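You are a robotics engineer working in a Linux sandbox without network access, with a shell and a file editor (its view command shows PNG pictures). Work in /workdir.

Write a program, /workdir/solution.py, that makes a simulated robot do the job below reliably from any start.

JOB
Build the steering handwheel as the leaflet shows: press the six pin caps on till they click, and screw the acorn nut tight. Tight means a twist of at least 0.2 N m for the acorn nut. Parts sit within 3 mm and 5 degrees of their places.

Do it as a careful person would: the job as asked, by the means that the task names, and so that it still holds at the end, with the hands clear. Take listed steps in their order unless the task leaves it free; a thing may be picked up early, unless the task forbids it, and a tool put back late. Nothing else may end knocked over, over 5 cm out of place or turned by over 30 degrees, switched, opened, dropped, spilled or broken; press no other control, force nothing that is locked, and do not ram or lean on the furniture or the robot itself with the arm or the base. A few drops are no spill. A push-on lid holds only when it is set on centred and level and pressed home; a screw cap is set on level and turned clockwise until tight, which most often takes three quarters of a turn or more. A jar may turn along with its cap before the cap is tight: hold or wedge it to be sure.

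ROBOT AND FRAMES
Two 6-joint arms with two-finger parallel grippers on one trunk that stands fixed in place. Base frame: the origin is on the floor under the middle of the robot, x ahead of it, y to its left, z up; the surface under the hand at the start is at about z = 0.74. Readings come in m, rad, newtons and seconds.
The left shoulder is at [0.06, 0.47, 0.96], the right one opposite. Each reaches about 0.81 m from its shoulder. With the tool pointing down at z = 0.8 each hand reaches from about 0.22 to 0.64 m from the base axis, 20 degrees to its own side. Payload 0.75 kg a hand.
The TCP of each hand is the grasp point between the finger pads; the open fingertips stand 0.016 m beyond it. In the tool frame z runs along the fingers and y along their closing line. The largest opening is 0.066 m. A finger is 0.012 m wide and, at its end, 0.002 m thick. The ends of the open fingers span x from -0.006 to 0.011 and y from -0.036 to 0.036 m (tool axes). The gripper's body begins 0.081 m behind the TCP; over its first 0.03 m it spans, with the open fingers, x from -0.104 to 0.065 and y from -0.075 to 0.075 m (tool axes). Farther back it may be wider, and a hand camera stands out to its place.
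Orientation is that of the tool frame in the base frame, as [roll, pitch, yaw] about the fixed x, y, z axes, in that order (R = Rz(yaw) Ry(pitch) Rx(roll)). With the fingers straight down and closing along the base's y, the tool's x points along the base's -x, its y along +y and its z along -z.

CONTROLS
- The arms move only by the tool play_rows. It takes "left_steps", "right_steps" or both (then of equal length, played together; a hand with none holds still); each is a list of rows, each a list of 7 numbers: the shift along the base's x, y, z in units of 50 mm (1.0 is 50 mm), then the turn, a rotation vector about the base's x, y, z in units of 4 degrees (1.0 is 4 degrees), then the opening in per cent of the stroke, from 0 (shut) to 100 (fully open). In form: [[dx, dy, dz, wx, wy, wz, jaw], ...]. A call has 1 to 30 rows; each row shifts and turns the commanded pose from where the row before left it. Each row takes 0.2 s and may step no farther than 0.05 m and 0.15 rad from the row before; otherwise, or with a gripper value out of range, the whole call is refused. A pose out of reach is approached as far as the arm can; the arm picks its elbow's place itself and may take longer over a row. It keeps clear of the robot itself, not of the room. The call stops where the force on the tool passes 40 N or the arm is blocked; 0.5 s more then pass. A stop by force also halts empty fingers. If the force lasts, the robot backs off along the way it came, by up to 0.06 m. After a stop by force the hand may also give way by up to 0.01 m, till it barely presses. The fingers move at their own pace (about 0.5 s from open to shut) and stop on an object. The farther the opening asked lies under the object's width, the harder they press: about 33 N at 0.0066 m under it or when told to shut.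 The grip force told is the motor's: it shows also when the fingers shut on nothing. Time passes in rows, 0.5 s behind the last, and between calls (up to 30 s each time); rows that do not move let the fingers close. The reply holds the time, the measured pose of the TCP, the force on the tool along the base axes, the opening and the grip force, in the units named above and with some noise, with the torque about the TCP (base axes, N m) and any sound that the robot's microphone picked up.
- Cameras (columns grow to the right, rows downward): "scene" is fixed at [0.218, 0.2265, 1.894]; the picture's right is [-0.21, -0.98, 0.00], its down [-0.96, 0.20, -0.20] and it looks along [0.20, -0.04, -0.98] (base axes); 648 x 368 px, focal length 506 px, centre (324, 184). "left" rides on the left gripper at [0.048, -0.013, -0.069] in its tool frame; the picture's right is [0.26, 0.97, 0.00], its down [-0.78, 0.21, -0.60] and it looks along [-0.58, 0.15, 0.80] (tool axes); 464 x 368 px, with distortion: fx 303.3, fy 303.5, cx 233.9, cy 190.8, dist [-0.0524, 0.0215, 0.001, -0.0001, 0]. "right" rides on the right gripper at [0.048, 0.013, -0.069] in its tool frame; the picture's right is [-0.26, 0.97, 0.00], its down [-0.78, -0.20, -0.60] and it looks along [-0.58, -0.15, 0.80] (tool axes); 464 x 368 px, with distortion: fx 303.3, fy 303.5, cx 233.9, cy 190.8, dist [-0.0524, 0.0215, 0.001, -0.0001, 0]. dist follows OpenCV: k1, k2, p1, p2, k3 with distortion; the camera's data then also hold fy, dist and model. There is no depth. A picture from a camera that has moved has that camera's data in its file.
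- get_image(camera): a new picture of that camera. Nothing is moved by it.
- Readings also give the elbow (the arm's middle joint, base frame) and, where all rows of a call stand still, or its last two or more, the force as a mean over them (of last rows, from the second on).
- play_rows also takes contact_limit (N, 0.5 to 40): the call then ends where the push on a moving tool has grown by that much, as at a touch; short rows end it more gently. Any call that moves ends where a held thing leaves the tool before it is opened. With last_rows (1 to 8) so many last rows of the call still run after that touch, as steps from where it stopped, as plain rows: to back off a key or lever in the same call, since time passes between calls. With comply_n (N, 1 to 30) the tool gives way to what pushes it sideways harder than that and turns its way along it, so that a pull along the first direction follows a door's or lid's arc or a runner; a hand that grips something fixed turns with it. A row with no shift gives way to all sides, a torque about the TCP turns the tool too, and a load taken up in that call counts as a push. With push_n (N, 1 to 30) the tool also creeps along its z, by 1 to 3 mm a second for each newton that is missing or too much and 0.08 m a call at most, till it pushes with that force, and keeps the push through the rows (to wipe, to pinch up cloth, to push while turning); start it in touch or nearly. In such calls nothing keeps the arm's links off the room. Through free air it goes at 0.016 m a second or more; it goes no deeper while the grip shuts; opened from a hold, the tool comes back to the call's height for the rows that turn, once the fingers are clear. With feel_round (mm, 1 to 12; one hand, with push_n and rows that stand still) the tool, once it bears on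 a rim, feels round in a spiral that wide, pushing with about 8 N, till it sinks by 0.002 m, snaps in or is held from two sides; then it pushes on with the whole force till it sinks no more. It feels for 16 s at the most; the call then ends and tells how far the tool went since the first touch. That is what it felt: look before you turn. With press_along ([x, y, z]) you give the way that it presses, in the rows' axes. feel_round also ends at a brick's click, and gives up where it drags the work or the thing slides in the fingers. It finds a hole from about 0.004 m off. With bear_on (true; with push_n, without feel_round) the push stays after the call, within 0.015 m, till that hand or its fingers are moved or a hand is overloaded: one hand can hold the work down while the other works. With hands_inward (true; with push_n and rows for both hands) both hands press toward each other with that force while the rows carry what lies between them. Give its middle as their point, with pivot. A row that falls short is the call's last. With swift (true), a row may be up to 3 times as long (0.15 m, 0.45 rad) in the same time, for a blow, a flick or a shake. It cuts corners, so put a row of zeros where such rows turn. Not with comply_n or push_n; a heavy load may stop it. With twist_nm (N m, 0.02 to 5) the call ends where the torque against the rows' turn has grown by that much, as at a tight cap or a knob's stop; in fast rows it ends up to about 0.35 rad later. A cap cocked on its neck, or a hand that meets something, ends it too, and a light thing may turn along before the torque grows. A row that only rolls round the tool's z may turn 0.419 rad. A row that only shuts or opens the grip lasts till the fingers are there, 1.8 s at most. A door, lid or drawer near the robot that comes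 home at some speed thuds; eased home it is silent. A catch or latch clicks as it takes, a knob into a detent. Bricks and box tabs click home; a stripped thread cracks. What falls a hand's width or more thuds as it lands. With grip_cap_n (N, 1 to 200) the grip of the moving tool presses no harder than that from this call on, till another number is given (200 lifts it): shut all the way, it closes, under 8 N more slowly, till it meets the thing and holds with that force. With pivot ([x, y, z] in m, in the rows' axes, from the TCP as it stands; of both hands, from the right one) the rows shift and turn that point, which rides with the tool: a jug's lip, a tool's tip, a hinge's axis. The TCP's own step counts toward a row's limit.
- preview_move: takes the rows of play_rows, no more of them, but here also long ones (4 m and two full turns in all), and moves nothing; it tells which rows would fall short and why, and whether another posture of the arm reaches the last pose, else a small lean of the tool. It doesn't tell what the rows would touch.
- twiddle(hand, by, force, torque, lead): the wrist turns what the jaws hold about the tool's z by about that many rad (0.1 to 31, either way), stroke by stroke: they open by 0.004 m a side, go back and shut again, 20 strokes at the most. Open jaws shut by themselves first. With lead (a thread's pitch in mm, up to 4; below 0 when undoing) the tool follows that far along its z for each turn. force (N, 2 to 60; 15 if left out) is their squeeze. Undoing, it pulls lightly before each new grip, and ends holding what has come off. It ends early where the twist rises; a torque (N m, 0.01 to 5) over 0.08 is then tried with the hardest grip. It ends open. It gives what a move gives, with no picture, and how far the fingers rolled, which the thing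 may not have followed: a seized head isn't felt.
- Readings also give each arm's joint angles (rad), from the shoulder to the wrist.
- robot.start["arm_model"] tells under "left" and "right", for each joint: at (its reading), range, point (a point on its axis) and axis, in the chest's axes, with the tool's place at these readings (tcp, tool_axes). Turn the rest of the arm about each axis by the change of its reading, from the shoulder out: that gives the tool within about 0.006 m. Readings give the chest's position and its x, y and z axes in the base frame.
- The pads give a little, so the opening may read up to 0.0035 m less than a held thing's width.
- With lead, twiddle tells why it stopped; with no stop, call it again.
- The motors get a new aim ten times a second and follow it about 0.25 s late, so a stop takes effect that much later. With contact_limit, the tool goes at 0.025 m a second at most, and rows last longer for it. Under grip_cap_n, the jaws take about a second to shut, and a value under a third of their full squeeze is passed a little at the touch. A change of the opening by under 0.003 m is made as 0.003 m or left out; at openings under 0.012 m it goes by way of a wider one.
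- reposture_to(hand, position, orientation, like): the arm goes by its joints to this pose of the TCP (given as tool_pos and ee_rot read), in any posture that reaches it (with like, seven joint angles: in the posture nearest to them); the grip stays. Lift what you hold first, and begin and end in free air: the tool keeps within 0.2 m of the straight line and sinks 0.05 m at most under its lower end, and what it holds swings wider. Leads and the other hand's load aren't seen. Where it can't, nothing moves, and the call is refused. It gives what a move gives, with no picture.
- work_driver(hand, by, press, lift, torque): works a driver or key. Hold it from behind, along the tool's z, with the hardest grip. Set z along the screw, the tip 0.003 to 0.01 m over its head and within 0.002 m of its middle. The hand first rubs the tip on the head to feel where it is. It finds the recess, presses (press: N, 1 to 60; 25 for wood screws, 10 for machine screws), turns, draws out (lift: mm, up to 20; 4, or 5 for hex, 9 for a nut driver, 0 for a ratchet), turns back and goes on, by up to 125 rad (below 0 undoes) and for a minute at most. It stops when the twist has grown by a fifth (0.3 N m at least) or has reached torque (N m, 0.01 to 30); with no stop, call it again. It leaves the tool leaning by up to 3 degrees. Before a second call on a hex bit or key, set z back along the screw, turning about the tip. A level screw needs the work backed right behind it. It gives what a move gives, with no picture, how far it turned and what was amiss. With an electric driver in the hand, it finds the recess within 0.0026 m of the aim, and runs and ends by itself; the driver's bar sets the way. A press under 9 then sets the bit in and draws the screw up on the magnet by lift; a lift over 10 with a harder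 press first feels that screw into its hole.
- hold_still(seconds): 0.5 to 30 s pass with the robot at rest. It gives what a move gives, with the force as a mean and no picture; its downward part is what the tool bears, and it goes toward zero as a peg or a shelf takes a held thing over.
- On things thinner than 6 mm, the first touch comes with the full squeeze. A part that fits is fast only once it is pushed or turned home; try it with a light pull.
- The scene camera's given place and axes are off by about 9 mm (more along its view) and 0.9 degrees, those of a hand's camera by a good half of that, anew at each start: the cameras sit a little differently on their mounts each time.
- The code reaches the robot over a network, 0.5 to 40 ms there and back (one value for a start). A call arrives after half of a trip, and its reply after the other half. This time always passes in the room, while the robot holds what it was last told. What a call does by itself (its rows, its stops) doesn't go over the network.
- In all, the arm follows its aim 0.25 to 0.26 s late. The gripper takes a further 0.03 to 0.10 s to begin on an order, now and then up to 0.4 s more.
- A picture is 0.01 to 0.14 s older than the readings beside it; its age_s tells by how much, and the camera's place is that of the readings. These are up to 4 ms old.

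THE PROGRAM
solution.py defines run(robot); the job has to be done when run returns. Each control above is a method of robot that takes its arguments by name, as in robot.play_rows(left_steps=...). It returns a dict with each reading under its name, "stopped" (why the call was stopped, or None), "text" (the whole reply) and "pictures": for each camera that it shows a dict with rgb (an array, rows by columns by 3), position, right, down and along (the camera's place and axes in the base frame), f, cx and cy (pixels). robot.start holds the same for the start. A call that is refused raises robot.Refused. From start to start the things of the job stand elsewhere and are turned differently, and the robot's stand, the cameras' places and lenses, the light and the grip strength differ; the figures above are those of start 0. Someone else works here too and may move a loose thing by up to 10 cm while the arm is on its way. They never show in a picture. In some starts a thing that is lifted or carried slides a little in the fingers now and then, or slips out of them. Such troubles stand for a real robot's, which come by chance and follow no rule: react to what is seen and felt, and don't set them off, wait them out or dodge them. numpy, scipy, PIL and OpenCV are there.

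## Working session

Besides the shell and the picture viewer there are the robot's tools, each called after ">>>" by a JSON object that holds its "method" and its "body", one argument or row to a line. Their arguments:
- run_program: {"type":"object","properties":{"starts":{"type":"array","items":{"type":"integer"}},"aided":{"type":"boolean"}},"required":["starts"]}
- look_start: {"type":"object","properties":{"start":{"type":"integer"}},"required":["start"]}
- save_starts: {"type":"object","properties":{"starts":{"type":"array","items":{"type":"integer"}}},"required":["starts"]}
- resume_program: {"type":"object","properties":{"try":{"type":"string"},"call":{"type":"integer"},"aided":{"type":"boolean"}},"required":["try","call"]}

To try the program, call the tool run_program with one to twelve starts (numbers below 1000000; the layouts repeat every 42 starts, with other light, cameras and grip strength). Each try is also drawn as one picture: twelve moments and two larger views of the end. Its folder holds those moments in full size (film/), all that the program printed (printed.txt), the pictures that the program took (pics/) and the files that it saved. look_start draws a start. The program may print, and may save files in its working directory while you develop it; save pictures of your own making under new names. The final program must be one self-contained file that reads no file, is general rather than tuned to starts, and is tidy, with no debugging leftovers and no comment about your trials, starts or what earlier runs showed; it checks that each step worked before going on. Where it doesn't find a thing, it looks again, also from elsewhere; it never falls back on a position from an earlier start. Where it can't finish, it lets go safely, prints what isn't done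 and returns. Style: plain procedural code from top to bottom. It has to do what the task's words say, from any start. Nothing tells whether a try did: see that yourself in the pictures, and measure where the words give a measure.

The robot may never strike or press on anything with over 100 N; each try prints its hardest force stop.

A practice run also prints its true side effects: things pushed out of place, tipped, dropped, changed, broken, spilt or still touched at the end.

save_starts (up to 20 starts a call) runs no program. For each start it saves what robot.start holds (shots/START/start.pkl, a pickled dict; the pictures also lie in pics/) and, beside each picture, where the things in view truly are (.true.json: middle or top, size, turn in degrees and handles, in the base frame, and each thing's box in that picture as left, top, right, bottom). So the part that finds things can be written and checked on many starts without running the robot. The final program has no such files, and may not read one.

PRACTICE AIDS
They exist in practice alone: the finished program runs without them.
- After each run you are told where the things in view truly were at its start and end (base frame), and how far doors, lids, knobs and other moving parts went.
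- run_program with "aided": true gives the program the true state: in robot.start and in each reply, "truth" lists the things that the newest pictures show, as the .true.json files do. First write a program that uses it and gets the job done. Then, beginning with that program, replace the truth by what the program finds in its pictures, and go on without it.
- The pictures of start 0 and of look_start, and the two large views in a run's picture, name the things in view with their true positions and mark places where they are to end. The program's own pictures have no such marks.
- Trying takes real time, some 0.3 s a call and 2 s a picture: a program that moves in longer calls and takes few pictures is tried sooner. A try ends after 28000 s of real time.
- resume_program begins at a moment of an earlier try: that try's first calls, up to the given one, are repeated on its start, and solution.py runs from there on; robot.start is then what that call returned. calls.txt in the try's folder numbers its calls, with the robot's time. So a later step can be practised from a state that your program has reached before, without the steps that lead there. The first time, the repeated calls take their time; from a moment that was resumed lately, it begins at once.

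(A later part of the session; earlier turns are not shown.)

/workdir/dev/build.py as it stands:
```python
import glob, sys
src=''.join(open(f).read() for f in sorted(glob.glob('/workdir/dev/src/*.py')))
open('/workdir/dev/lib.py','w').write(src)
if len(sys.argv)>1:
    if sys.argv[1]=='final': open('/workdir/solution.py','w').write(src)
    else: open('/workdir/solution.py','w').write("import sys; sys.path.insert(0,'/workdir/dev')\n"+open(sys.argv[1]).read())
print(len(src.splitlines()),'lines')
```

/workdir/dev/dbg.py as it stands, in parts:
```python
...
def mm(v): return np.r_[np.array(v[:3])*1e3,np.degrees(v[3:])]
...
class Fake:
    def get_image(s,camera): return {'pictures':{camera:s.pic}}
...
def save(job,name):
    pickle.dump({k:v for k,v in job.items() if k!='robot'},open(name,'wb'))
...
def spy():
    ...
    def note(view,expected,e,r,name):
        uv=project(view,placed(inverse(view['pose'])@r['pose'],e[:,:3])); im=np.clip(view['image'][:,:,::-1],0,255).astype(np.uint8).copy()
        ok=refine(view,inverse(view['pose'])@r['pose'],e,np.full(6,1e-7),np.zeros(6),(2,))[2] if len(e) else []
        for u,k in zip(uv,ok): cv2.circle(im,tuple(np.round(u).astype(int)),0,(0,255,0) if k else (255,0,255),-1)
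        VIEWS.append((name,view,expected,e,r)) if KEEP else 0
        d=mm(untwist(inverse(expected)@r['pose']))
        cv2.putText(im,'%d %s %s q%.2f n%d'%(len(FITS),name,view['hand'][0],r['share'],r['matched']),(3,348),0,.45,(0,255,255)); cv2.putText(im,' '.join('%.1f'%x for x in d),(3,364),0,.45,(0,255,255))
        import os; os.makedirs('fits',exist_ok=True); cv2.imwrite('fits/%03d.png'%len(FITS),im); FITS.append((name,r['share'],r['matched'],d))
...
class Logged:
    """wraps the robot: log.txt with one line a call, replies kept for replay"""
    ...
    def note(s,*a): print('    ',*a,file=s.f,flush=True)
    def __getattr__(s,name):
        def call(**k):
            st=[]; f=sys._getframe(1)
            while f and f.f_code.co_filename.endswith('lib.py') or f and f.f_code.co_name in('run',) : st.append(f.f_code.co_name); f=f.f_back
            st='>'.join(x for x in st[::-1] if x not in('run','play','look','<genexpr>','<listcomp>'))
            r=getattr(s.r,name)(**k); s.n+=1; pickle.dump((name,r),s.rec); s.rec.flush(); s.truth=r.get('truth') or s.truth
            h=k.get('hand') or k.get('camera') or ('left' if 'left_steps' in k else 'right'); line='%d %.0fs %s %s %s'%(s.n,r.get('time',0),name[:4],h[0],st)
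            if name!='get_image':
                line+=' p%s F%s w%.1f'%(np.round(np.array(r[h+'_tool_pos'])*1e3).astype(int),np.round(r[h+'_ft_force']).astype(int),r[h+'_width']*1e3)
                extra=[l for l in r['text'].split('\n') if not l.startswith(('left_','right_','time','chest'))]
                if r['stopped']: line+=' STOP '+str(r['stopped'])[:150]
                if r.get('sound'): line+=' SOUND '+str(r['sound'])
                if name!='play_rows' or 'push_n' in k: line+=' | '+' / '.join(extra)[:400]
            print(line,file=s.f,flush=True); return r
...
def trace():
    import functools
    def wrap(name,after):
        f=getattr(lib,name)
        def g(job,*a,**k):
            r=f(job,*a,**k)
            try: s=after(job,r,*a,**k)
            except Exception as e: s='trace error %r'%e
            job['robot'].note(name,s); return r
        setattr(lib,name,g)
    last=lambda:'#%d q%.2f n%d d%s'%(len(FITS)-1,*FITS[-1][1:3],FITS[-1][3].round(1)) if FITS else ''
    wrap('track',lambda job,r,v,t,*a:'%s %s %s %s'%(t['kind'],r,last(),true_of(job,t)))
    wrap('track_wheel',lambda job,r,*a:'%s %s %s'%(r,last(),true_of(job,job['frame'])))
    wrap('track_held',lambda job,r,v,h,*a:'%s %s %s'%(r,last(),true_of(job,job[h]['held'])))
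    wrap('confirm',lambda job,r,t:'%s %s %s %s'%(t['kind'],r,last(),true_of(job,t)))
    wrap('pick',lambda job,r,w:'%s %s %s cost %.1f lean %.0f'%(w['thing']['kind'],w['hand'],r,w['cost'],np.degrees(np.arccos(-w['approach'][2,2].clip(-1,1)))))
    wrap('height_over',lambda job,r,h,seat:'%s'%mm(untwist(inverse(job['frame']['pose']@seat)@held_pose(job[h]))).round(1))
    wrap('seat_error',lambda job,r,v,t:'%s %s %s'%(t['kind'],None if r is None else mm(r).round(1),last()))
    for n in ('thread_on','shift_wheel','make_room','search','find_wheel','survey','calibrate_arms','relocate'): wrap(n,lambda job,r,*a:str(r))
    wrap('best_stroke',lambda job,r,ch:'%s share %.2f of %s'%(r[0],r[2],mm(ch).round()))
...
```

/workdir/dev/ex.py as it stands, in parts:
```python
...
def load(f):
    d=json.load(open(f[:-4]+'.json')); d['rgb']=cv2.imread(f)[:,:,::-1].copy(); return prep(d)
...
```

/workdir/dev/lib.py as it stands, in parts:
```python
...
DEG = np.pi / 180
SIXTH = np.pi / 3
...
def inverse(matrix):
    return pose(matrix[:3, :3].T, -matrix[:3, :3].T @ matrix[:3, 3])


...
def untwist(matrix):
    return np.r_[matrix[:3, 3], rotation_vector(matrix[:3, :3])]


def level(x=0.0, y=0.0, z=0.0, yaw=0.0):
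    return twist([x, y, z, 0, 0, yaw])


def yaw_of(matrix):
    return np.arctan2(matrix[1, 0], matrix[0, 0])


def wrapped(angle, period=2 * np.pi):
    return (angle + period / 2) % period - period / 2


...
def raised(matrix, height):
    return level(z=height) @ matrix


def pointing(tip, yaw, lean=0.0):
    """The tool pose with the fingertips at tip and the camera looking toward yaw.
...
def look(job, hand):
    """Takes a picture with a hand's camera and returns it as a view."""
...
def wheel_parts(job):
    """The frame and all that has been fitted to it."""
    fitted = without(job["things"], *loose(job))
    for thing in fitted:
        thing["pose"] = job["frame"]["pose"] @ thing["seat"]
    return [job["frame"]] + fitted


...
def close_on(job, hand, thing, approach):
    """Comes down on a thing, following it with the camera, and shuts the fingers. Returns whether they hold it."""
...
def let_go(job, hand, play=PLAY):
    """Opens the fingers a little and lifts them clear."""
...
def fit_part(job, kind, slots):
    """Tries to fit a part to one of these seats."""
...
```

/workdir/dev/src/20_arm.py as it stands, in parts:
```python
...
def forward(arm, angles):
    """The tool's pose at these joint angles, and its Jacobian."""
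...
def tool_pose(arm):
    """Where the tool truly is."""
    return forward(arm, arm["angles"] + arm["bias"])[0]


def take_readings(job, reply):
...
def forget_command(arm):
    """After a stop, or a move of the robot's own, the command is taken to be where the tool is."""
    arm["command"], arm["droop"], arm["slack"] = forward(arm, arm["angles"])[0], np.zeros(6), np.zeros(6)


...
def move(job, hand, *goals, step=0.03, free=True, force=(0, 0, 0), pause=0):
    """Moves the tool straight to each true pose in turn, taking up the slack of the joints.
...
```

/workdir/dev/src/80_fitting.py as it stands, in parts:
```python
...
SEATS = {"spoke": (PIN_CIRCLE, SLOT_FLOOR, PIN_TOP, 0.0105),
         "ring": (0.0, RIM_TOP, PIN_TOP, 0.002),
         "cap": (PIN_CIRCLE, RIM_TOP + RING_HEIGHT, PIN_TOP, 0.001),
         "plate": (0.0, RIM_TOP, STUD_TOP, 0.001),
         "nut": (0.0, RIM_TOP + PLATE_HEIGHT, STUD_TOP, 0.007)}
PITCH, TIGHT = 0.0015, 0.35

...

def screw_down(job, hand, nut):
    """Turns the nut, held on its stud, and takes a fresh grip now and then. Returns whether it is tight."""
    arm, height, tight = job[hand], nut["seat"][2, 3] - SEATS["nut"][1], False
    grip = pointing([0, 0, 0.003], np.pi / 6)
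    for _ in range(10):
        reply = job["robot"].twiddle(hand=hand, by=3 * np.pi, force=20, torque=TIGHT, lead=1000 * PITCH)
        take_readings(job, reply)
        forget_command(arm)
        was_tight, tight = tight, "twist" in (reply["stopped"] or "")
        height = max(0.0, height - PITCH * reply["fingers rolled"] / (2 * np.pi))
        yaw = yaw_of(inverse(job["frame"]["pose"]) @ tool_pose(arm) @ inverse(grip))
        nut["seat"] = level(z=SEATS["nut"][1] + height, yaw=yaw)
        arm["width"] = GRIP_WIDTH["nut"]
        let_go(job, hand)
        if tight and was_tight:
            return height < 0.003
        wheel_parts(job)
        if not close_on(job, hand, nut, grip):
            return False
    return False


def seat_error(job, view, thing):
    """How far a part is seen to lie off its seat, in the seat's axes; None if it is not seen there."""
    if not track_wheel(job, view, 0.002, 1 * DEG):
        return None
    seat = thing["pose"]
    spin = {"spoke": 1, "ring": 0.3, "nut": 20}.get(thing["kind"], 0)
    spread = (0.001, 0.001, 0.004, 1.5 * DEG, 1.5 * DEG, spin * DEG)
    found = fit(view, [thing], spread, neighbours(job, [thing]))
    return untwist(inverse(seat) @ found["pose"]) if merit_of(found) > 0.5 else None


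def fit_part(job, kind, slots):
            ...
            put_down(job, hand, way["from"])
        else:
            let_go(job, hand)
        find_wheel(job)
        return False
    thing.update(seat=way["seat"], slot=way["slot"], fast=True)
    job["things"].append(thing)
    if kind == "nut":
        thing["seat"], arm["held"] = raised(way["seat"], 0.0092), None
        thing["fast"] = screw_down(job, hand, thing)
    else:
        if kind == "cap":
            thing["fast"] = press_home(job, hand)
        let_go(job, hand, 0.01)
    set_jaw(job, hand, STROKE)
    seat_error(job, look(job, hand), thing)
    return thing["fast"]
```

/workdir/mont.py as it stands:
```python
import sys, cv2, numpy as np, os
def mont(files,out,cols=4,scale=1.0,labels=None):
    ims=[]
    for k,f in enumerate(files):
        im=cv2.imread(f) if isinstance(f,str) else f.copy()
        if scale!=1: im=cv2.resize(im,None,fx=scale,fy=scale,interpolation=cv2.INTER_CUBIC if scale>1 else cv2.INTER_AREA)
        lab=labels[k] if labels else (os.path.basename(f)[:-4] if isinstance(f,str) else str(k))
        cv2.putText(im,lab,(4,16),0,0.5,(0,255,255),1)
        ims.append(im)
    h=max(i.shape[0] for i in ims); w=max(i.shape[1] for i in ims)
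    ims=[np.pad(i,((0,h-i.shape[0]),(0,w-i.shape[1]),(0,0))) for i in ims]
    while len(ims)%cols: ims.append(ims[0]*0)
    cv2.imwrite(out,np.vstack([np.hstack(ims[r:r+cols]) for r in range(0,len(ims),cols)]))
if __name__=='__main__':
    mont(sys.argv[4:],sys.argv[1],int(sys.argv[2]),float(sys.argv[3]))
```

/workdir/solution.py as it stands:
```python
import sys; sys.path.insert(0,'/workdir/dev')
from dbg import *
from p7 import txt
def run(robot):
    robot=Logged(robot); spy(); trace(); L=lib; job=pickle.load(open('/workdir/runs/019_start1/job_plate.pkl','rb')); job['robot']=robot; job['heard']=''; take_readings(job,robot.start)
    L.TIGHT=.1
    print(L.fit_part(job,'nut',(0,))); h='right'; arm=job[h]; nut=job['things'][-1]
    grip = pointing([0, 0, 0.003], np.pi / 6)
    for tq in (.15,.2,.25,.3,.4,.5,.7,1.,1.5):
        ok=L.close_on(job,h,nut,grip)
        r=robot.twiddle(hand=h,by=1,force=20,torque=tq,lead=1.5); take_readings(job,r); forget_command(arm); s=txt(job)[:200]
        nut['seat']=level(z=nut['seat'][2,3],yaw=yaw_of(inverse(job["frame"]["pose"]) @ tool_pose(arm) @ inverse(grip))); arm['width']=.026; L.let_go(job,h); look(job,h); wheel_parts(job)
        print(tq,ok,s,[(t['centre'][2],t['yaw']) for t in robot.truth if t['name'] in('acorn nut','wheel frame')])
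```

>>> {"method": "resume_program", "body": {
  "try": "019_start1",
  "call": 775,
  "aided": true
}}

```text
start 1: the program ran to its end; ended at 1413 s after 233 calls; force stops 0; side effects: none; picture: runs/022_start1/film.png
truly, at the start (base frame, m): wheel frame middle [0.475, -0.08, 0.767], turned -90.0 degrees; wheel spoke middle [0.385, -0.423, 0.749], turned -89.0 degrees; wheel spoke middle [0.301, -0.405, 0.749], turned 82.0 degrees; wheel spoke middle [0.42, -0.446, 0.749], turned -90.0 degrees; wheel spoke middle [0.48, -0.377, 0.749], turned -88.0 degrees; wheel spoke middle [0.537, -0.372, 0.749], turned -92.0 degrees; wheel spoke middle [0.593, -0.418, 0.749], turned -81.0 degrees; face ring middle [0.496, 0.237, 0.758], turned -89.0 degrees; hub plate middle [0.322, -0.262, 0.748], turned -91.0 degrees; pin cap middle [0.464, 0.082, 0.748], turned 47.0 degrees; pin cap middle [0.453, 0.439, 0.748], turned -80.0 degrees; pin cap middle [0.327, 0.333, 0.748], turned -135.0 degrees; pin cap middle [0.322, 0.438, 0.748], turned 44.0 degrees; pin cap middle [0.323, 0.214, 0.748], turned 68.0 degrees; pin cap middle [0.307, -0.047, 0.748], turned -30.0 degrees; acorn nut middle [0.315, 0.066, 0.753], turned -111.0 degrees
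truly, at the end (base frame, m): wheel frame middle [0.352, -0.123, 0.767], turned 133.0 degrees; wheel spoke middle [0.253, -0.146, 0.757], turned -167.0 degrees; wheel spoke middle [0.382, -0.027, 0.757], turned 73.0 degrees; wheel spoke middle [0.421, -0.197, 0.757], turned -47.0 degrees; wheel spoke middle [0.283, -0.049, 0.757], turned 133.0 degrees; wheel spoke middle [0.451, -0.101, 0.757], turned 13.0 degrees; wheel spoke middle [0.323, -0.22, 0.757], turned -107.0 degrees; face ring middle [0.352, -0.123, 0.77], turned -107.0 degrees; hub plate middle [0.352, -0.124, 0.774], turned -177.0 degrees; pin cap middle [0.355, 0.151, 0.748], turned 91.0 degrees; pin cap middle [0.453, 0.439, 0.748], turned -80.0 degrees; pin cap middle [0.279, -0.044, 0.782], turned -161.0 degrees; pin cap middle [0.384, -0.019, 0.782], turned -18.0 degrees; pin cap middle [0.323, 0.214, 0.748], turned 68.0 degrees; pin cap middle [0.307, 0.138, 0.748], turned -26.0 degrees; acorn nut middle [0.352, -0.123, 0.795], turned 179.0 degrees
True
0.15 True fingers rolled: 0.0 / strokes: 2 / stopped: the twist at the wrist rose to the torque asked for [(0.767, 152.0), (0.795, -158.0)]
0.2 True fingers rolled: 0.0 / strokes: 2 / stopped: the twist at the wrist rose to the torque asked for [(0.767, 152.0), (0.795, -158.0)]
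0.25 True fingers rolled: 0.0 / strokes: 2 / stopped: the twist at the wrist rose to the torque asked for [(0.767, 151.0), (0.795, -159.0)]
0.3 True fingers rolled: 0.0 / strokes: 2 / stopped: the twist at the wrist rose to the torque asked for [(0.767, 150.0), (0.795, -160.0)]
0.4 True fingers rolled: 0.052 / strokes: 2 / stopped: the twist at the wrist rose to the torque asked for [(0.767, 147.0), (0.795, -166.0)]
0.5 True fingers rolled: 0.995 / strokes: 1 [(0.767, 138.0), (0.795, -175.0)]
0.7 True fingers rolled: 0.995 / strokes: 1 [(0.767, 135.0), (0.795, -178.0)]
1.0 True fingers rolled: 0.628 / strokes: 1 / stopped: the grip shut on nothing [(0.767, 133.0), (0.795, 179.0)]
1.5 True fingers rolled: 0.995 / strokes: 2 [(0.767, 133.0), (0.795, 179.0)]
```

```bash
cd /workdir; cat > dev/p10.py <<'EOF'
from dbg import *
from p7 import txt
def run(robot):
    robot=Logged(robot); spy(); trace(); L=lib; job=pickle.load(open('/workdir/runs/019_start1/job_plate.pkl','rb')); job['robot']=robot; job['heard']=''; take_readings(job,robot.start)
    L.TIGHT=.06
    print(L.fit_part(job,'nut',(0,))); h='right'; arm=job[h]; nut=job['things'][-1]
    grip = pointing([0, 0, 0.003], np.pi / 6)
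    print(L.close_on(job,h,nut,grip)); t=tool_pose(arm)
    for k in range(0,17):
        move(job,h,t@level(yaw=k*2*DEG),force=(0,0,-14),free=False,pause=2); r=job['reply']; tq=-np.dot(r[h+'_torque'],forward(arm,arm['angles'])[0][:3,2]); look(job,h)
        print(2*k,'%.2f'%tq,mm(untwist(inverse(t)@tool_pose(arm))).round(1),r[h+'_mean force'],r[h+'_width'],r.get('heard',''),[t['yaw'] for t in robot.truth if t['name'] in('acorn nut','wheel frame')])
EOF
python dev/build.py dev/p10.py
```

```text
1753 lines
```

>>> {"method": "resume_program", "body": {
  "try": "019_start1",
  "call": 775,
  "aided": true
}}

```text
start 1: the program ran to its end; ended at 1256 s after 139 calls; force stops 0; side effects: wheel nut is still touched; picture: runs/023_start1/film.png
truly, at the start (base frame, m): wheel frame middle [0.475, -0.08, 0.767], turned -90.0 degrees; wheel spoke middle [0.385, -0.423, 0.749], turned -89.0 degrees; wheel spoke middle [0.301, -0.405, 0.749], turned 82.0 degrees; wheel spoke middle [0.42, -0.446, 0.749], turned -90.0 degrees; wheel spoke middle [0.48, -0.377, 0.749], turned -88.0 degrees; wheel spoke middle [0.537, -0.372, 0.749], turned -92.0 degrees; wheel spoke middle [0.593, -0.418, 0.749], turned -81.0 degrees; face ring middle [0.496, 0.237, 0.758], turned -89.0 degrees; hub plate middle [0.322, -0.262, 0.748], turned -91.0 degrees; pin cap middle [0.464, 0.082, 0.748], turned 47.0 degrees; pin cap middle [0.453, 0.439, 0.748], turned -80.0 degrees; pin cap middle [0.327, 0.333, 0.748], turned -135.0 degrees; pin cap middle [0.322, 0.438, 0.748], turned 44.0 degrees; pin cap middle [0.323, 0.214, 0.748], turned 68.0 degrees; pin cap middle [0.307, -0.047, 0.748], turned -30.0 degrees; acorn nut middle [0.315, 0.066, 0.753], turned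 -111.0 degrees
truly, at the end (base frame, m): wheel frame middle [0.356, -0.097, 0.767], turned 147.0 degrees; wheel spoke middle [0.265, -0.143, 0.757], turned -153.0 degrees; wheel spoke middle [0.361, 0.003, 0.757], turned 87.0 degrees; wheel spoke middle [0.44, -0.152, 0.757], turned -33.0 degrees; wheel spoke middle [0.271, -0.042, 0.757], turned 147.0 degrees; wheel spoke middle [0.446, -0.052, 0.757], turned 27.0 degrees; wheel spoke middle [0.35, -0.198, 0.757], turned -93.0 degrees; face ring middle [0.355, -0.097, 0.77], turned -93.0 degrees; hub plate middle [0.356, -0.097, 0.774], turned -163.0 degrees; pin cap middle [0.355, 0.151, 0.748], turned 91.0 degrees; pin cap middle [0.453, 0.439, 0.748], turned -80.0 degrees; pin cap middle [0.265, -0.038, 0.782], turned -147.0 degrees; pin cap middle [0.362, 0.011, 0.782], turned -4.0 degrees; pin cap middle [0.323, 0.214, 0.748], turned 68.0 degrees; pin cap middle [0.307, 0.138, 0.748], turned -26.0 degrees; acorn nut middle [0.356, -0.097, 0.795], turned -168.0 degrees
True
True
0 -0.02 [-0.1 -0.   0.3 -0.  -0.5  0.1] [2.47, 3.38, 17.98] 0.0252  [150.0, -153.0]
2 0.17 [-0.1  0.1  0.3  0.  -0.5  0.8] [3.9, 3.94, 15.51] 0.0252  [150.0, -154.0]
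4 0.27 [-0.2  0.   0.4  0.1 -0.3  2.1] [4.45, 4.4, 14.89] 0.0252  [150.0, -154.0]
6 0.35 [-0.3 -0.1  0.4  0.2 -0.2  3.6] [5.08, 4.79, 15.0] 0.0252  [150.0, -155.0]
8 0.42 [-0.3 -0.1  0.6  0.3  0.1  5.1] [4.99, 4.78, 14.85] 0.0252  [150.0, -157.0]
10 0.54 [-0.3 -0.3  0.6  0.4 -0.   6.9] [5.34, 4.4, 16.29] 0.0252  [150.0, -158.0]
12 0.56 [-0.3 -0.3  0.7  0.4 -0.   8.3] [4.9, 3.84, 16.39] 0.0252  [150.0, -159.0]
14 0.61 [-0.3 -0.4  0.7  0.4 -0.   9.8] [5.24, 4.21, 15.88] 0.0252  [150.0, -160.0]
16 0.70 [-0.2 -0.5  0.7  0.4 -0.1 11.6] [5.41, 4.36, 15.47] 0.0252  [150.0, -162.0]
18 0.72 [-0.2 -0.5  0.8  0.4 -0.  13.2] [5.98, 5.38, 15.3] 0.0255  [150.0, -163.0]
20 0.69 [ 0.1 -0.4  1.   0.4  0.  15.6] [4.88, 3.17, 15.41] 0.0258  [150.0, -163.0]
22 0.74 [ 0.4  0.   1.3  0.4  0.1 17.2] [5.22, 4.18, 16.29] 0.0262  [150.0, -164.0]
24 0.84 [ 0.3  0.2  1.6  0.4  0.1 18.7] [4.3, 3.28, 15.53] 0.0265  [150.0, -165.0]
26 0.64 [ 0.4  1.2  1.8  0.2  0.4 22. ] [3.75, 3.08, 14.31] 0.0269  [149.0, -166.0]
28 0.63 [ 0.3  1.6  1.9  0.1  0.4 24.3] [3.58, 2.7, 10.54] 0.0272  [148.0, -167.0]
30 0.54 [ 0.5  2.2  2.   0.   0.5 26.3] [3.77, 2.84, 7.38] 0.0275  [147.0, -167.0]
32 0.52 [ 0.7  2.7  2.1 -0.1  0.6 28.3] [3.39, 2.65, 4.9] 0.0275  [147.0, -168.0]
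```

```bash
cd /workdir/dev/src; python - <<'EOF'
s=open('80_fitting.py').read()
a=s.index('def screw_down'); b=s.index('def seat_error')
s=s[:a]+'''def tighten(job, hand):
    """Turns the held nut on in small steps, pressing so that the wheel stays put. Returns whether it is tight."""
    arm, tool, torque = job[hand], tool_pose(job[hand]), 0.0
    for turn in range(0, 25, 2):
        if torque < TIGHT:
            move(job, hand, tool @ level(yaw=turn * DEG), force=(0, 0, -14), free=False, pause=2)
            torque = -np.dot(job["reply"][hand + "_torque"], forward(arm, arm["angles"])[0][:3, 2])
    move(job, hand, tool_pose(arm), free=False)
    return torque >= TIGHT


def screw_down(job, hand, nut):
    """Screws the nut, held on its stud, down with a fresh grip now and then. Returns whether it is tight."""
    arm, grip, height, down = job[hand], pointing([0, 0, 0.003], np.pi / 6), THREAD, False
    first = yaw_of(inverse(job["frame"]["pose"]) @ tool_pose(arm) @ inverse(grip))
    for _ in range(12):
        if down:
            down, tight = False, tighten(job, hand)
        else:
            reply = job["robot"].twiddle(hand=hand, by=3 * np.pi, force=20, torque=0.06, lead=1000 * PITCH)
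            take_readings(job, reply)
            forget_command(arm)
            height = max(0.0, height - PITCH * reply["fingers rolled"] / (2 * np.pi))
            down, tight = "twist" in (reply["stopped"] or "") or height == 0, False
        yaw = yaw_of(inverse(job["frame"]["pose"]) @ tool_pose(arm) @ inverse(grip))
        nut["seat"] = level(z=SEATS["nut"][1] + height, yaw=first + wrapped(yaw - first, SIXTH))
        let_go(job, hand)
        wheel_parts(job)
        if tight or not close_on(job, hand, nut, grip):
            return tight
    return False


'''+s[b:]
s=s.replace('PITCH, TIGHT = 0.0015, 0.35','''# The nut's pitch and way down the stud, and the torque for it: twice what counts as tight.
PITCH, THREAD, TIGHT = 0.0015, 0.0092, 0.4''').replace('raised(way["seat"], 0.0092)','raised(way["seat"], THREAD)')
open('80_fitting.py','w').write(s)
EOF
cd /workdir
cat > dev/full.py <<'EOF'
from dbg import *
import traceback
def run(robot):
    robot=Logged(robot); spy(); trace(); f=lib.fit_part; p=lib.prepare; box={}
    def fit_part(job,kind,slots):
        save(job,'job_%d.pkl'%robot.n); robot.note('MARK',robot.n,kind,list(slots)); r=f(job,kind,slots); robot.note('fit_part',kind,r); box['s']=box.get('s','')+(kind[0] if r else kind[0].upper()+'!'); return r
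    def prepare(job): box['job']=job; return p(job)
    lib.fit_part=fit_part; lib.prepare=prepare
    try: lib.run(robot)
    except Exception: print(traceback.format_exc()[-600:])
    print(box.get('s')); save(box['job'],'job_end.pkl')
    if robot.truth: pickle.dump(robot.get_image(camera='scene')['truth'],open('end.pkl','wb'))
EOF
python - <<'EOF'
s=open('/workdir/dev/dbg.py').read()
s=s.replace("if r.get('sound'): line+=' SOUND '+str(r['sound'])","if r.get('heard'): line+=' HEARD '+str(r['heard'])")
s=s.replace("'calibrate_arms','relocate')","'calibrate_arms','relocate','press_home','tighten','screw_down','close_on')")
open('/workdir/dev/dbg.py','w').write(s)
EOF
python dev/build.py dev/full.py
```

```text
1765 lines
```

>>> {"method": "run_program", "body": {
  "starts": [1,0,2,3],
  "aided": true
}}

```text
start 1: the program ran to its end; ended at 1669 s after 1314 calls; force stops 0; side effects: none; picture: runs/024_start1/film.png
truly, at the start (base frame, m): wheel frame middle [0.475, -0.08, 0.767], turned -90.0 degrees; wheel spoke middle [0.385, -0.423, 0.749], turned -89.0 degrees; wheel spoke middle [0.301, -0.405, 0.749], turned 82.0 degrees; wheel spoke middle [0.42, -0.446, 0.749], turned -90.0 degrees; wheel spoke middle [0.48, -0.377, 0.749], turned -88.0 degrees; wheel spoke middle [0.537, -0.372, 0.749], turned -92.0 degrees; wheel spoke middle [0.593, -0.418, 0.749], turned -81.0 degrees; face ring middle [0.496, 0.237, 0.758], turned -89.0 degrees; hub plate middle [0.322, -0.262, 0.748], turned -91.0 degrees; pin cap middle [0.464, 0.082, 0.748], turned 47.0 degrees; pin cap middle [0.453, 0.439, 0.748], turned -80.0 degrees; pin cap middle [0.327, 0.333, 0.748], turned -135.0 degrees; pin cap middle [0.322, 0.438, 0.748], turned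 44.0 degrees; pin cap middle [0.323, 0.214, 0.748], turned 68.0 degrees; pin cap middle [0.307, -0.047, 0.748], turned -30.0 degrees; acorn nut middle [0.315, 0.066, 0.753], turned -111.0 degrees
truly, at the end (base frame, m): wheel frame middle [0.363, -0.078, 0.767], turned 152.0 degrees; wheel spoke middle [0.277, -0.131, 0.757], turned -149.0 degrees; wheel spoke middle [0.361, 0.023, 0.757], turned 91.0 degrees; wheel spoke middle [0.452, -0.127, 0.757], turned -29.0 degrees; wheel spoke middle [0.449, -0.025, 0.757], turned 31.0 degrees; wheel spoke middle [0.366, -0.18, 0.757], turned -89.0 degrees; wheel spoke middle [0.274, -0.03, 0.757], turned 151.0 degrees; face ring middle [0.363, -0.078, 0.77], turned -28.0 degrees; hub plate middle [0.364, -0.078, 0.774], turned -156.0 degrees; pin cap middle [0.268, -0.027, 0.782], turned 79.0 degrees; pin cap middle [0.36, 0.03, 0.783], turned -126.0 degrees; pin cap middle [0.459, -0.13, 0.782], turned 41.0 degrees; pin cap middle [0.366, -0.187, 0.782], turned 127.0 degrees; pin cap middle [0.456, -0.022, 0.782], turned -97.0 degrees; pin cap middle [0.271, -0.135, 0.783], turned -115.0 degrees; acorn nut middle [0.363, -0.078, 0.795], turned -156.0 degrees
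The handwheel is built.
ssS!sssS!srcC!ccC!C!cpn

start 0: the program ran to its end; ended at 1463 s after 1299 calls; force stops 0; side effects: none; picture: runs/024_start0/film.png
truly, at the start (base frame, m): wheel frame middle [0.475, 0.12, 0.767], turned -90.0 degrees; wheel spoke middle [0.338, -0.21, 0.749], turned -93.0 degrees; wheel spoke middle [0.395, -0.245, 0.749], turned -103.0 degrees; wheel spoke middle [0.477, -0.23, 0.749], turned -90.0 degrees; wheel spoke middle [0.29, -0.23, 0.749], turned 94.0 degrees; wheel spoke middle [0.535, -0.055, 0.749], turned 2.0 degrees; wheel spoke middle [0.569, -0.175, 0.749], turned -103.0 degrees; face ring middle [0.474, 0.505, 0.758], turned -67.0 degrees; hub plate middle [0.332, -0.05, 0.748], turned -90.0 degrees; pin cap middle [0.432, 0.275, 0.748], turned 133.0 degrees; pin cap middle [0.308, 0.274, 0.748], turned 156.0 degrees; pin cap middle [0.276, 0.466, 0.748], turned 170.0 degrees; pin cap middle [0.636, 0.194, 0.748], turned -97.0 degrees; pin cap middle [0.477, 0.277, 0.748], turned -50.0 degrees; pin cap middle [0.376, 0.291, 0.748], turned -129.0 degrees; acorn nut middle [0.686, 0.156, 0.753], turned -103.0 degrees
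truly, at the end (base frame, m): wheel frame middle [0.387, 0.045, 0.767], turned -88.0 degrees; wheel spoke middle [0.438, -0.314, 0.749], turned -90.0 degrees; wheel spoke middle [0.395, -0.245, 0.749], turned -103.0 degrees; wheel spoke middle [0.477, -0.23, 0.749], turned -90.0 degrees; wheel spoke middle [0.292, -0.23, 0.749], turned 91.0 degrees; wheel spoke middle [0.503, -0.358, 0.749], turned 60.0 degrees; wheel spoke middle [0.569, -0.175, 0.749], turned -103.0 degrees; face ring middle [0.474, 0.505, 0.758], turned -67.0 degrees; hub plate middle [0.326, -0.372, 0.748], turned -149.0 degrees; pin cap middle [0.432, 0.275, 0.748], turned 133.0 degrees; pin cap middle [0.308, 0.274, 0.748], turned 156.0 degrees; pin cap middle [0.276, 0.466, 0.748], turned 170.0 degrees; pin cap middle [0.636, 0.194, 0.748], turned -97.0 degrees; pin cap middle [0.477, 0.277, 0.748], turned -50.0 degrees; pin cap middle [0.376, 0.291, 0.748], turned -129.0 degrees; acorn nut middle [0.398, -0.422, 0.753], turned -132.0 degrees
Not done: a spoke could not be fitted
S!S!S!S!S!S!S!S!S!

start 2: the program ran to its end; ended at 1549 s after 1349 calls; force stops 2, the hardest at 40 N; side effects: none; picture: runs/024_start2/film.png
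truly, at the start (base frame, m): wheel frame middle [0.473, -0.041, 0.767], turned -96.0 degrees; wheel spoke middle [0.309, -0.422, 0.749], turned -102.0 degrees; wheel spoke middle [0.385, -0.407, 0.749], turned -90.0 degrees; wheel spoke middle [0.431, -0.448, 0.749], turned -85.0 degrees; wheel spoke middle [0.51, -0.432, 0.749], turned -93.0 degrees; wheel spoke middle [0.505, -0.251, 0.749], turned -151.0 degrees; wheel spoke middle [0.583, -0.462, 0.749], turned 85.0 degrees; face ring middle [0.49, 0.255, 0.758], turned -90.0 degrees; hub plate middle [0.312, -0.241, 0.748], turned -97.0 degrees; pin cap middle [0.316, 0.155, 0.748], turned -90.0 degrees; pin cap middle [0.286, 0.119, 0.748], turned -63.0 degrees; pin cap middle [0.313, 0.331, 0.748], turned -97.0 degrees; pin cap middle [0.302, 0.06, 0.748], turned -98.0 degrees; pin cap middle [0.274, 0.222, 0.748], turned -27.0 degrees; acorn nut middle [0.327, 0.378, 0.753], turned 39.0 degrees; ring rest middle [0.49, 0.255, 0.747], turned -90.0 degrees
truly, at the end (base frame, m): wheel frame middle [0.36, -0.061, 0.767], turned 44.0 degrees; wheel spoke middle [0.433, 0.011, 0.757], turned 44.0 degrees; wheel spoke middle [0.385, -0.158, 0.757], turned -76.0 degrees; wheel spoke middle [0.262, -0.033, 0.757], turned 164.0 degrees; wheel spoke middle [0.334, 0.038, 0.757], turned 104.0 degrees; wheel spoke middle [0.288, -0.131, 0.757], turned -136.0 degrees; wheel spoke middle [0.458, -0.088, 0.757], turned -16.0 degrees; face ring middle [0.36, -0.061, 0.77], turned 45.0 degrees; hub plate middle [0.344, -0.544, 0.748], turned -120.0 degrees; pin cap middle [0.437, 0.015, 0.783], turned 23.0 degrees; pin cap middle [0.464, -0.09, 0.783], turned 142.0 degrees; pin cap middle [0.318, 0.245, 0.748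], turned 42.0 degrees; pin cap middle [0.387, -0.166, 0.782], turned 7.0 degrees; pin cap middle [0.314, 0.197, 0.748], turned -98.0 degrees; pin cap middle [0.282, -0.137, 0.783], turned 68.0 degrees; acorn nut middle [0.53, -0.296, 0.753], turned 40.0 degrees
Not done: a cap could not be fitted
ssssssrccC!C!C!C!C!C!C!C!C!C!

start 3: the program ran to its end; ended at 2395 s after 2141 calls; force stops 1, the hardest at 40 N; side effects: none; picture: runs/024_start3/film.png
truly, at the start (base frame, m): wheel frame middle [0.59, -0.1, 0.767], turned -92.0 degrees; wheel spoke middle [0.396, -0.37, 0.749], turned -115.0 degrees; wheel spoke middle [0.606, -0.288, 0.749], turned -6.0 degrees; wheel spoke middle [0.572, -0.422, 0.749], turned -87.0 degrees; wheel spoke middle [0.496, -0.41, 0.749], turned 95.0 degrees; wheel spoke middle [0.638, -0.486, 0.749], turned -73.0 degrees; wheel spoke middle [0.705, -0.425, 0.749], turned -92.0 degrees; face ring middle [0.58, 0.26, 0.758], turned -90.0 degrees; hub plate middle [0.396, -0.159, 0.748], turned 1.0 degrees; pin cap middle [0.411, 0.337, 0.748], turned -25.0 degrees; pin cap middle [0.393, 0.22, 0.748], turned -141.0 degrees; pin cap middle [0.378, -0.086, 0.748], turned 157.0 degrees; pin cap middle [0.405, 0.022, 0.748], turned -152.0 degrees; pin cap middle [0.645, 0.072, 0.748], turned -169.0 degrees; pin cap middle [0.397, 0.424, 0.748], turned -75.0 degrees; acorn nut middle [0.45, 0.088, 0.753], turned 105.0 degrees
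truly, at the end (base frame, m): wheel frame middle [0.452, -0.117, 0.767], turned 57.0 degrees; wheel spoke middle [0.553, -0.122, 0.757], turned -3.0 degrees; wheel spoke middle [0.397, -0.202, 0.757], turned -123.0 degrees; wheel spoke middle [0.351, -0.112, 0.757], turned 177.0 degrees; wheel spoke middle [0.406, -0.027, 0.757], turned 117.0 degrees; wheel spoke middle [0.507, -0.032, 0.757], turned 57.0 degrees; wheel spoke middle [0.498, -0.207, 0.757], turned -63.0 degrees; face ring middle [0.452, -0.117, 0.77], turned -3.0 degrees; hub plate middle [0.428, -0.473, 0.748], turned -41.0 degrees; pin cap middle [0.393, -0.208, 0.783], turned 58.0 degrees; pin cap middle [0.343, -0.111, 0.782], turned -112.0 degrees; pin cap middle [0.56, -0.122, 0.782], turned -111.0 degrees; pin cap middle [0.402, -0.02, 0.783], turned -173.0 degrees; pin cap middle [0.645, 0.072, 0.748], turned -169.0 degrees; pin cap middle [0.501, -0.213, 0.782], turned 20.0 degrees; acorn nut middle [0.53, -0.532, 0.753], turned 104.0 degrees
Not done: a cap could not be fitted
ssssssrcC!C!C!ccC!C!C!C!C!C!
```

```bash
cd /workdir; grep -E "^     " runs/024_start0/log.txt | sed -n '/MARK/,$p' | cut -c1-150 | head -70; grep -c . runs/024_start0/log.txt
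```

```text
     MARK 471 spoke [0, 2, 4]
     make_room True
     shift_wheel True
     track spoke True #97 q0.96 n102 d[-1.1  0.   1.1  0.  -0.   0. ] true-est [-2  0  0] yaw -0 tilt 0
     track spoke True #98 q0.88 n114 d[-0.1 -0.1  1.   0.   0.  -0.1] true-est [-2  0  0] yaw -0 tilt 0
     close_on True
     pick spoke right True cost 1.1 lean 0
     thread_on False
     find_wheel True
     fit_part spoke False
     MARK 492 spoke [0, 2, 4]
     confirm spoke True #106 q0.77 n148 d[-0.5  0.4  0.3 -0.   0.   0. ] true-est [-1 -1  0] yaw -0 tilt 90
     search True
     track spoke True #107 q0.83 n105 d[ 0.   0.1  0.5 -0.1 -0.   0.1] true-est [-1 -1  0] yaw -0 tilt 90
     track spoke True #108 q0.82 n106 d[-0.3 -0.2  0.7 -0.1  0.  -0. ] true-est [-1 -1  0] yaw -0 tilt 90
     close_on True
     pick spoke right True cost 0.2 lean 0
     track_held True #109 q0.73 n79 d[ 0.2  0.1 -1.  -0.1 -0.   0. ] true-est [-1 -1 -1] yaw 0 tilt 90
     track spoke True #110 q0.67 n86 d[ 0.4 -0.1  1.   0.   0.   0. ] true-est [-2 -1  0] yaw 0 tilt 90
     relocate True
     make_room True
     shift_wheel True
     track spoke True #111 q0.78 n100 d[-0.  -0.1  0.8 -0.  -0.   0.1] true-est [-2 -1  0] yaw 0 tilt 90
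     track spoke True #112 q0.69 n90 d[ 0.1  0.1  0.9 -0.  -0.  -0.1] true-est [-2 -1  0] yaw 0 tilt 90
     close_on True
     pick spoke right True cost 1.1 lean 0
     track_held True #113 q0.68 n73 d[ 0.6  0.1 -1.1 -0.1  0.1  0. ] true-est [-1 -2 -1] yaw -0 tilt 90
     track_wheel True #114 q0.79 n80 d[ 1.1  0.4  0.  -0.   0.  -0.3] true-est [-2 -1  0] yaw -0 tilt 0
     track_held True #115 q0.62 n66 d[ 0.1  0.  -0.1 -0.1 -0.   0.1] true-est [-1 -2 -1] yaw 0 tilt 90
     track_wheel True #116 q0.89 n78 d[-0.3  0.3  0.3 -0.   0.  -0. ] true-est [-1 -1  0] yaw -0 tilt 0
     height_over [-0.1 -0.4 37.   0.4  0.4 -0.1]
     height_over [-2.   1.4 35.7  0.7  0.9  0.2]
     height_over [-2.   1.4 35.7  0.7  0.9  0.2]
     track_held True #117 q0.65 n69 d[ 0.  -0.  -0.  -0.1  0.1  0. ] true-est [-1 -2 -1] yaw -0 tilt 90
     track_wheel True #118 q0.86 n80 d[ 0.2  0.  -0.  -0.   0.   0. ] true-est [-1 -1  0] yaw -0 tilt 0
     track_held True #119 q0.65 n69 d[-0. -0.  0. -0. -0.  0.] true-est [-1 -2  0] yaw -0 tilt 89
     track_wheel True #120 q0.85 n77 d[-0.   0.1 -0.  -0.   0.   0. ] true-est [-1 -2  0] yaw -0 tilt 0
     height_over [-0.3 -0.5 39.   0.1  0.1 -0. ]
     height_over [-1.4  0.9 35.6  0.2  0.3  0.2]
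     height_over [-1.4  0.9 35.6  0.2  0.3  0.2]
     track_held True #121 q0.61 n65 d[-0. -0.  0. -0. -0.  0.] true-est [-1 -2  0] yaw 1 tilt 89
     track_wheel True #122 q0.86 n77 d[-0.1 -0.1  0.  -0.   0.   0. ] true-est [-1 -1  0] yaw -0 tilt 0
     track_held True #123 q0.59 n63 d[ 0.  0. -0. -0.  0.  0.] true-est [-1 -2 -1] yaw 0 tilt 89
     track_wheel True #124 q0.88 n79 d[ 0.1  0.   0.  -0.   0.  -0. ] true-est [-1 -2  0] yaw -0 tilt 0
     height_over [-0.  -0.2 38.5  0.   0.1 -0.2]
     height_over [-1.3  1.1 35.5  0.4  0.6  0.3]
     height_over [-1.3  1.1 35.5  0.4  0.6  0.3]
     track_held True #125 q0.64 n68 d[-0.  0. -0. -0. -0.  0.] true-est [ 0 -2 -1] yaw -0 tilt 89
     track_wheel True #126 q0.87 n80 d[-0.2  0.1  0.3 -0.   0.   0. ] true-est [-1 -2 -1] yaw -0 tilt 0
     track_held True #127 q0.58 n62 d[ 0.  0. -0. -0.  0.  0.] true-est [-1 -2  0] yaw -0 tilt 89
     track_wheel True #128 q0.86 n79 d[ 0.3 -0.2 -0.2 -0.  -0.  -0.1] true-est [-2 -1 -1] yaw 0 tilt 0
     height_over [-0.8 -0.4 35.3  0.2  0.4  0.1]
     height_over [-1.1  0.3 35.3  0.5  0.6  0.2]
     height_over [-1.1  0.3 35.3  0.5  0.6  0.2]
     track_held True #129 q0.63 n67 d[ 0.  -0.  -0.1 -0.   0.1  0. ] true-est [-1 -2 -1] yaw 0 tilt 90
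     track_wheel True #130 q0.81 n69 d[-0.3  0.2 -0.  -0.   0.   0.1] true-est [-1 -2 -1] yaw -0 tilt 0
     track_held True #131 q0.64 n68 d[ 0.  0. -0. -0.  0. -0.] true-est [-1 -2  0] yaw 0 tilt 89
     track_wheel True #132 q0.85 n76 d[-0.1 -0.2 -0.1 -0.  -0.  -0. ] true-est [-1 -1  0] yaw -0 tilt 0
     height_over [ 0.1  0.6 35.9  0.   0.1 -0. ]
     height_over [-0.1  1.1 35.4  0.   0.2 -0. ]
     height_over [-0.1  1.1 35.4  0.   0.2 -0. ]
     thread_on False
     track_held True #133 q0.75 n80 d[-0.1 -0.  -0.1 -0.1  0.2  0. ] true-est [-1  0 -2] yaw 0 tilt 90
     track spoke True #134 q0.80 n101 d[ 0.5  0.2  0.7 -0.  -0.   0.2] true-est [-2 -1  0] yaw 0 tilt 90
     find_wheel True
     fit_part spoke False
     MARK 615 spoke [0, 2, 4]
     make_room True
     shift_wheel True
     track spoke True #142 q0.80 n101 d[ 0.  -0.1  0.8 -0.1 -0.   0. ] true-est [-2 -1  0] yaw 0 tilt 90
1810
```

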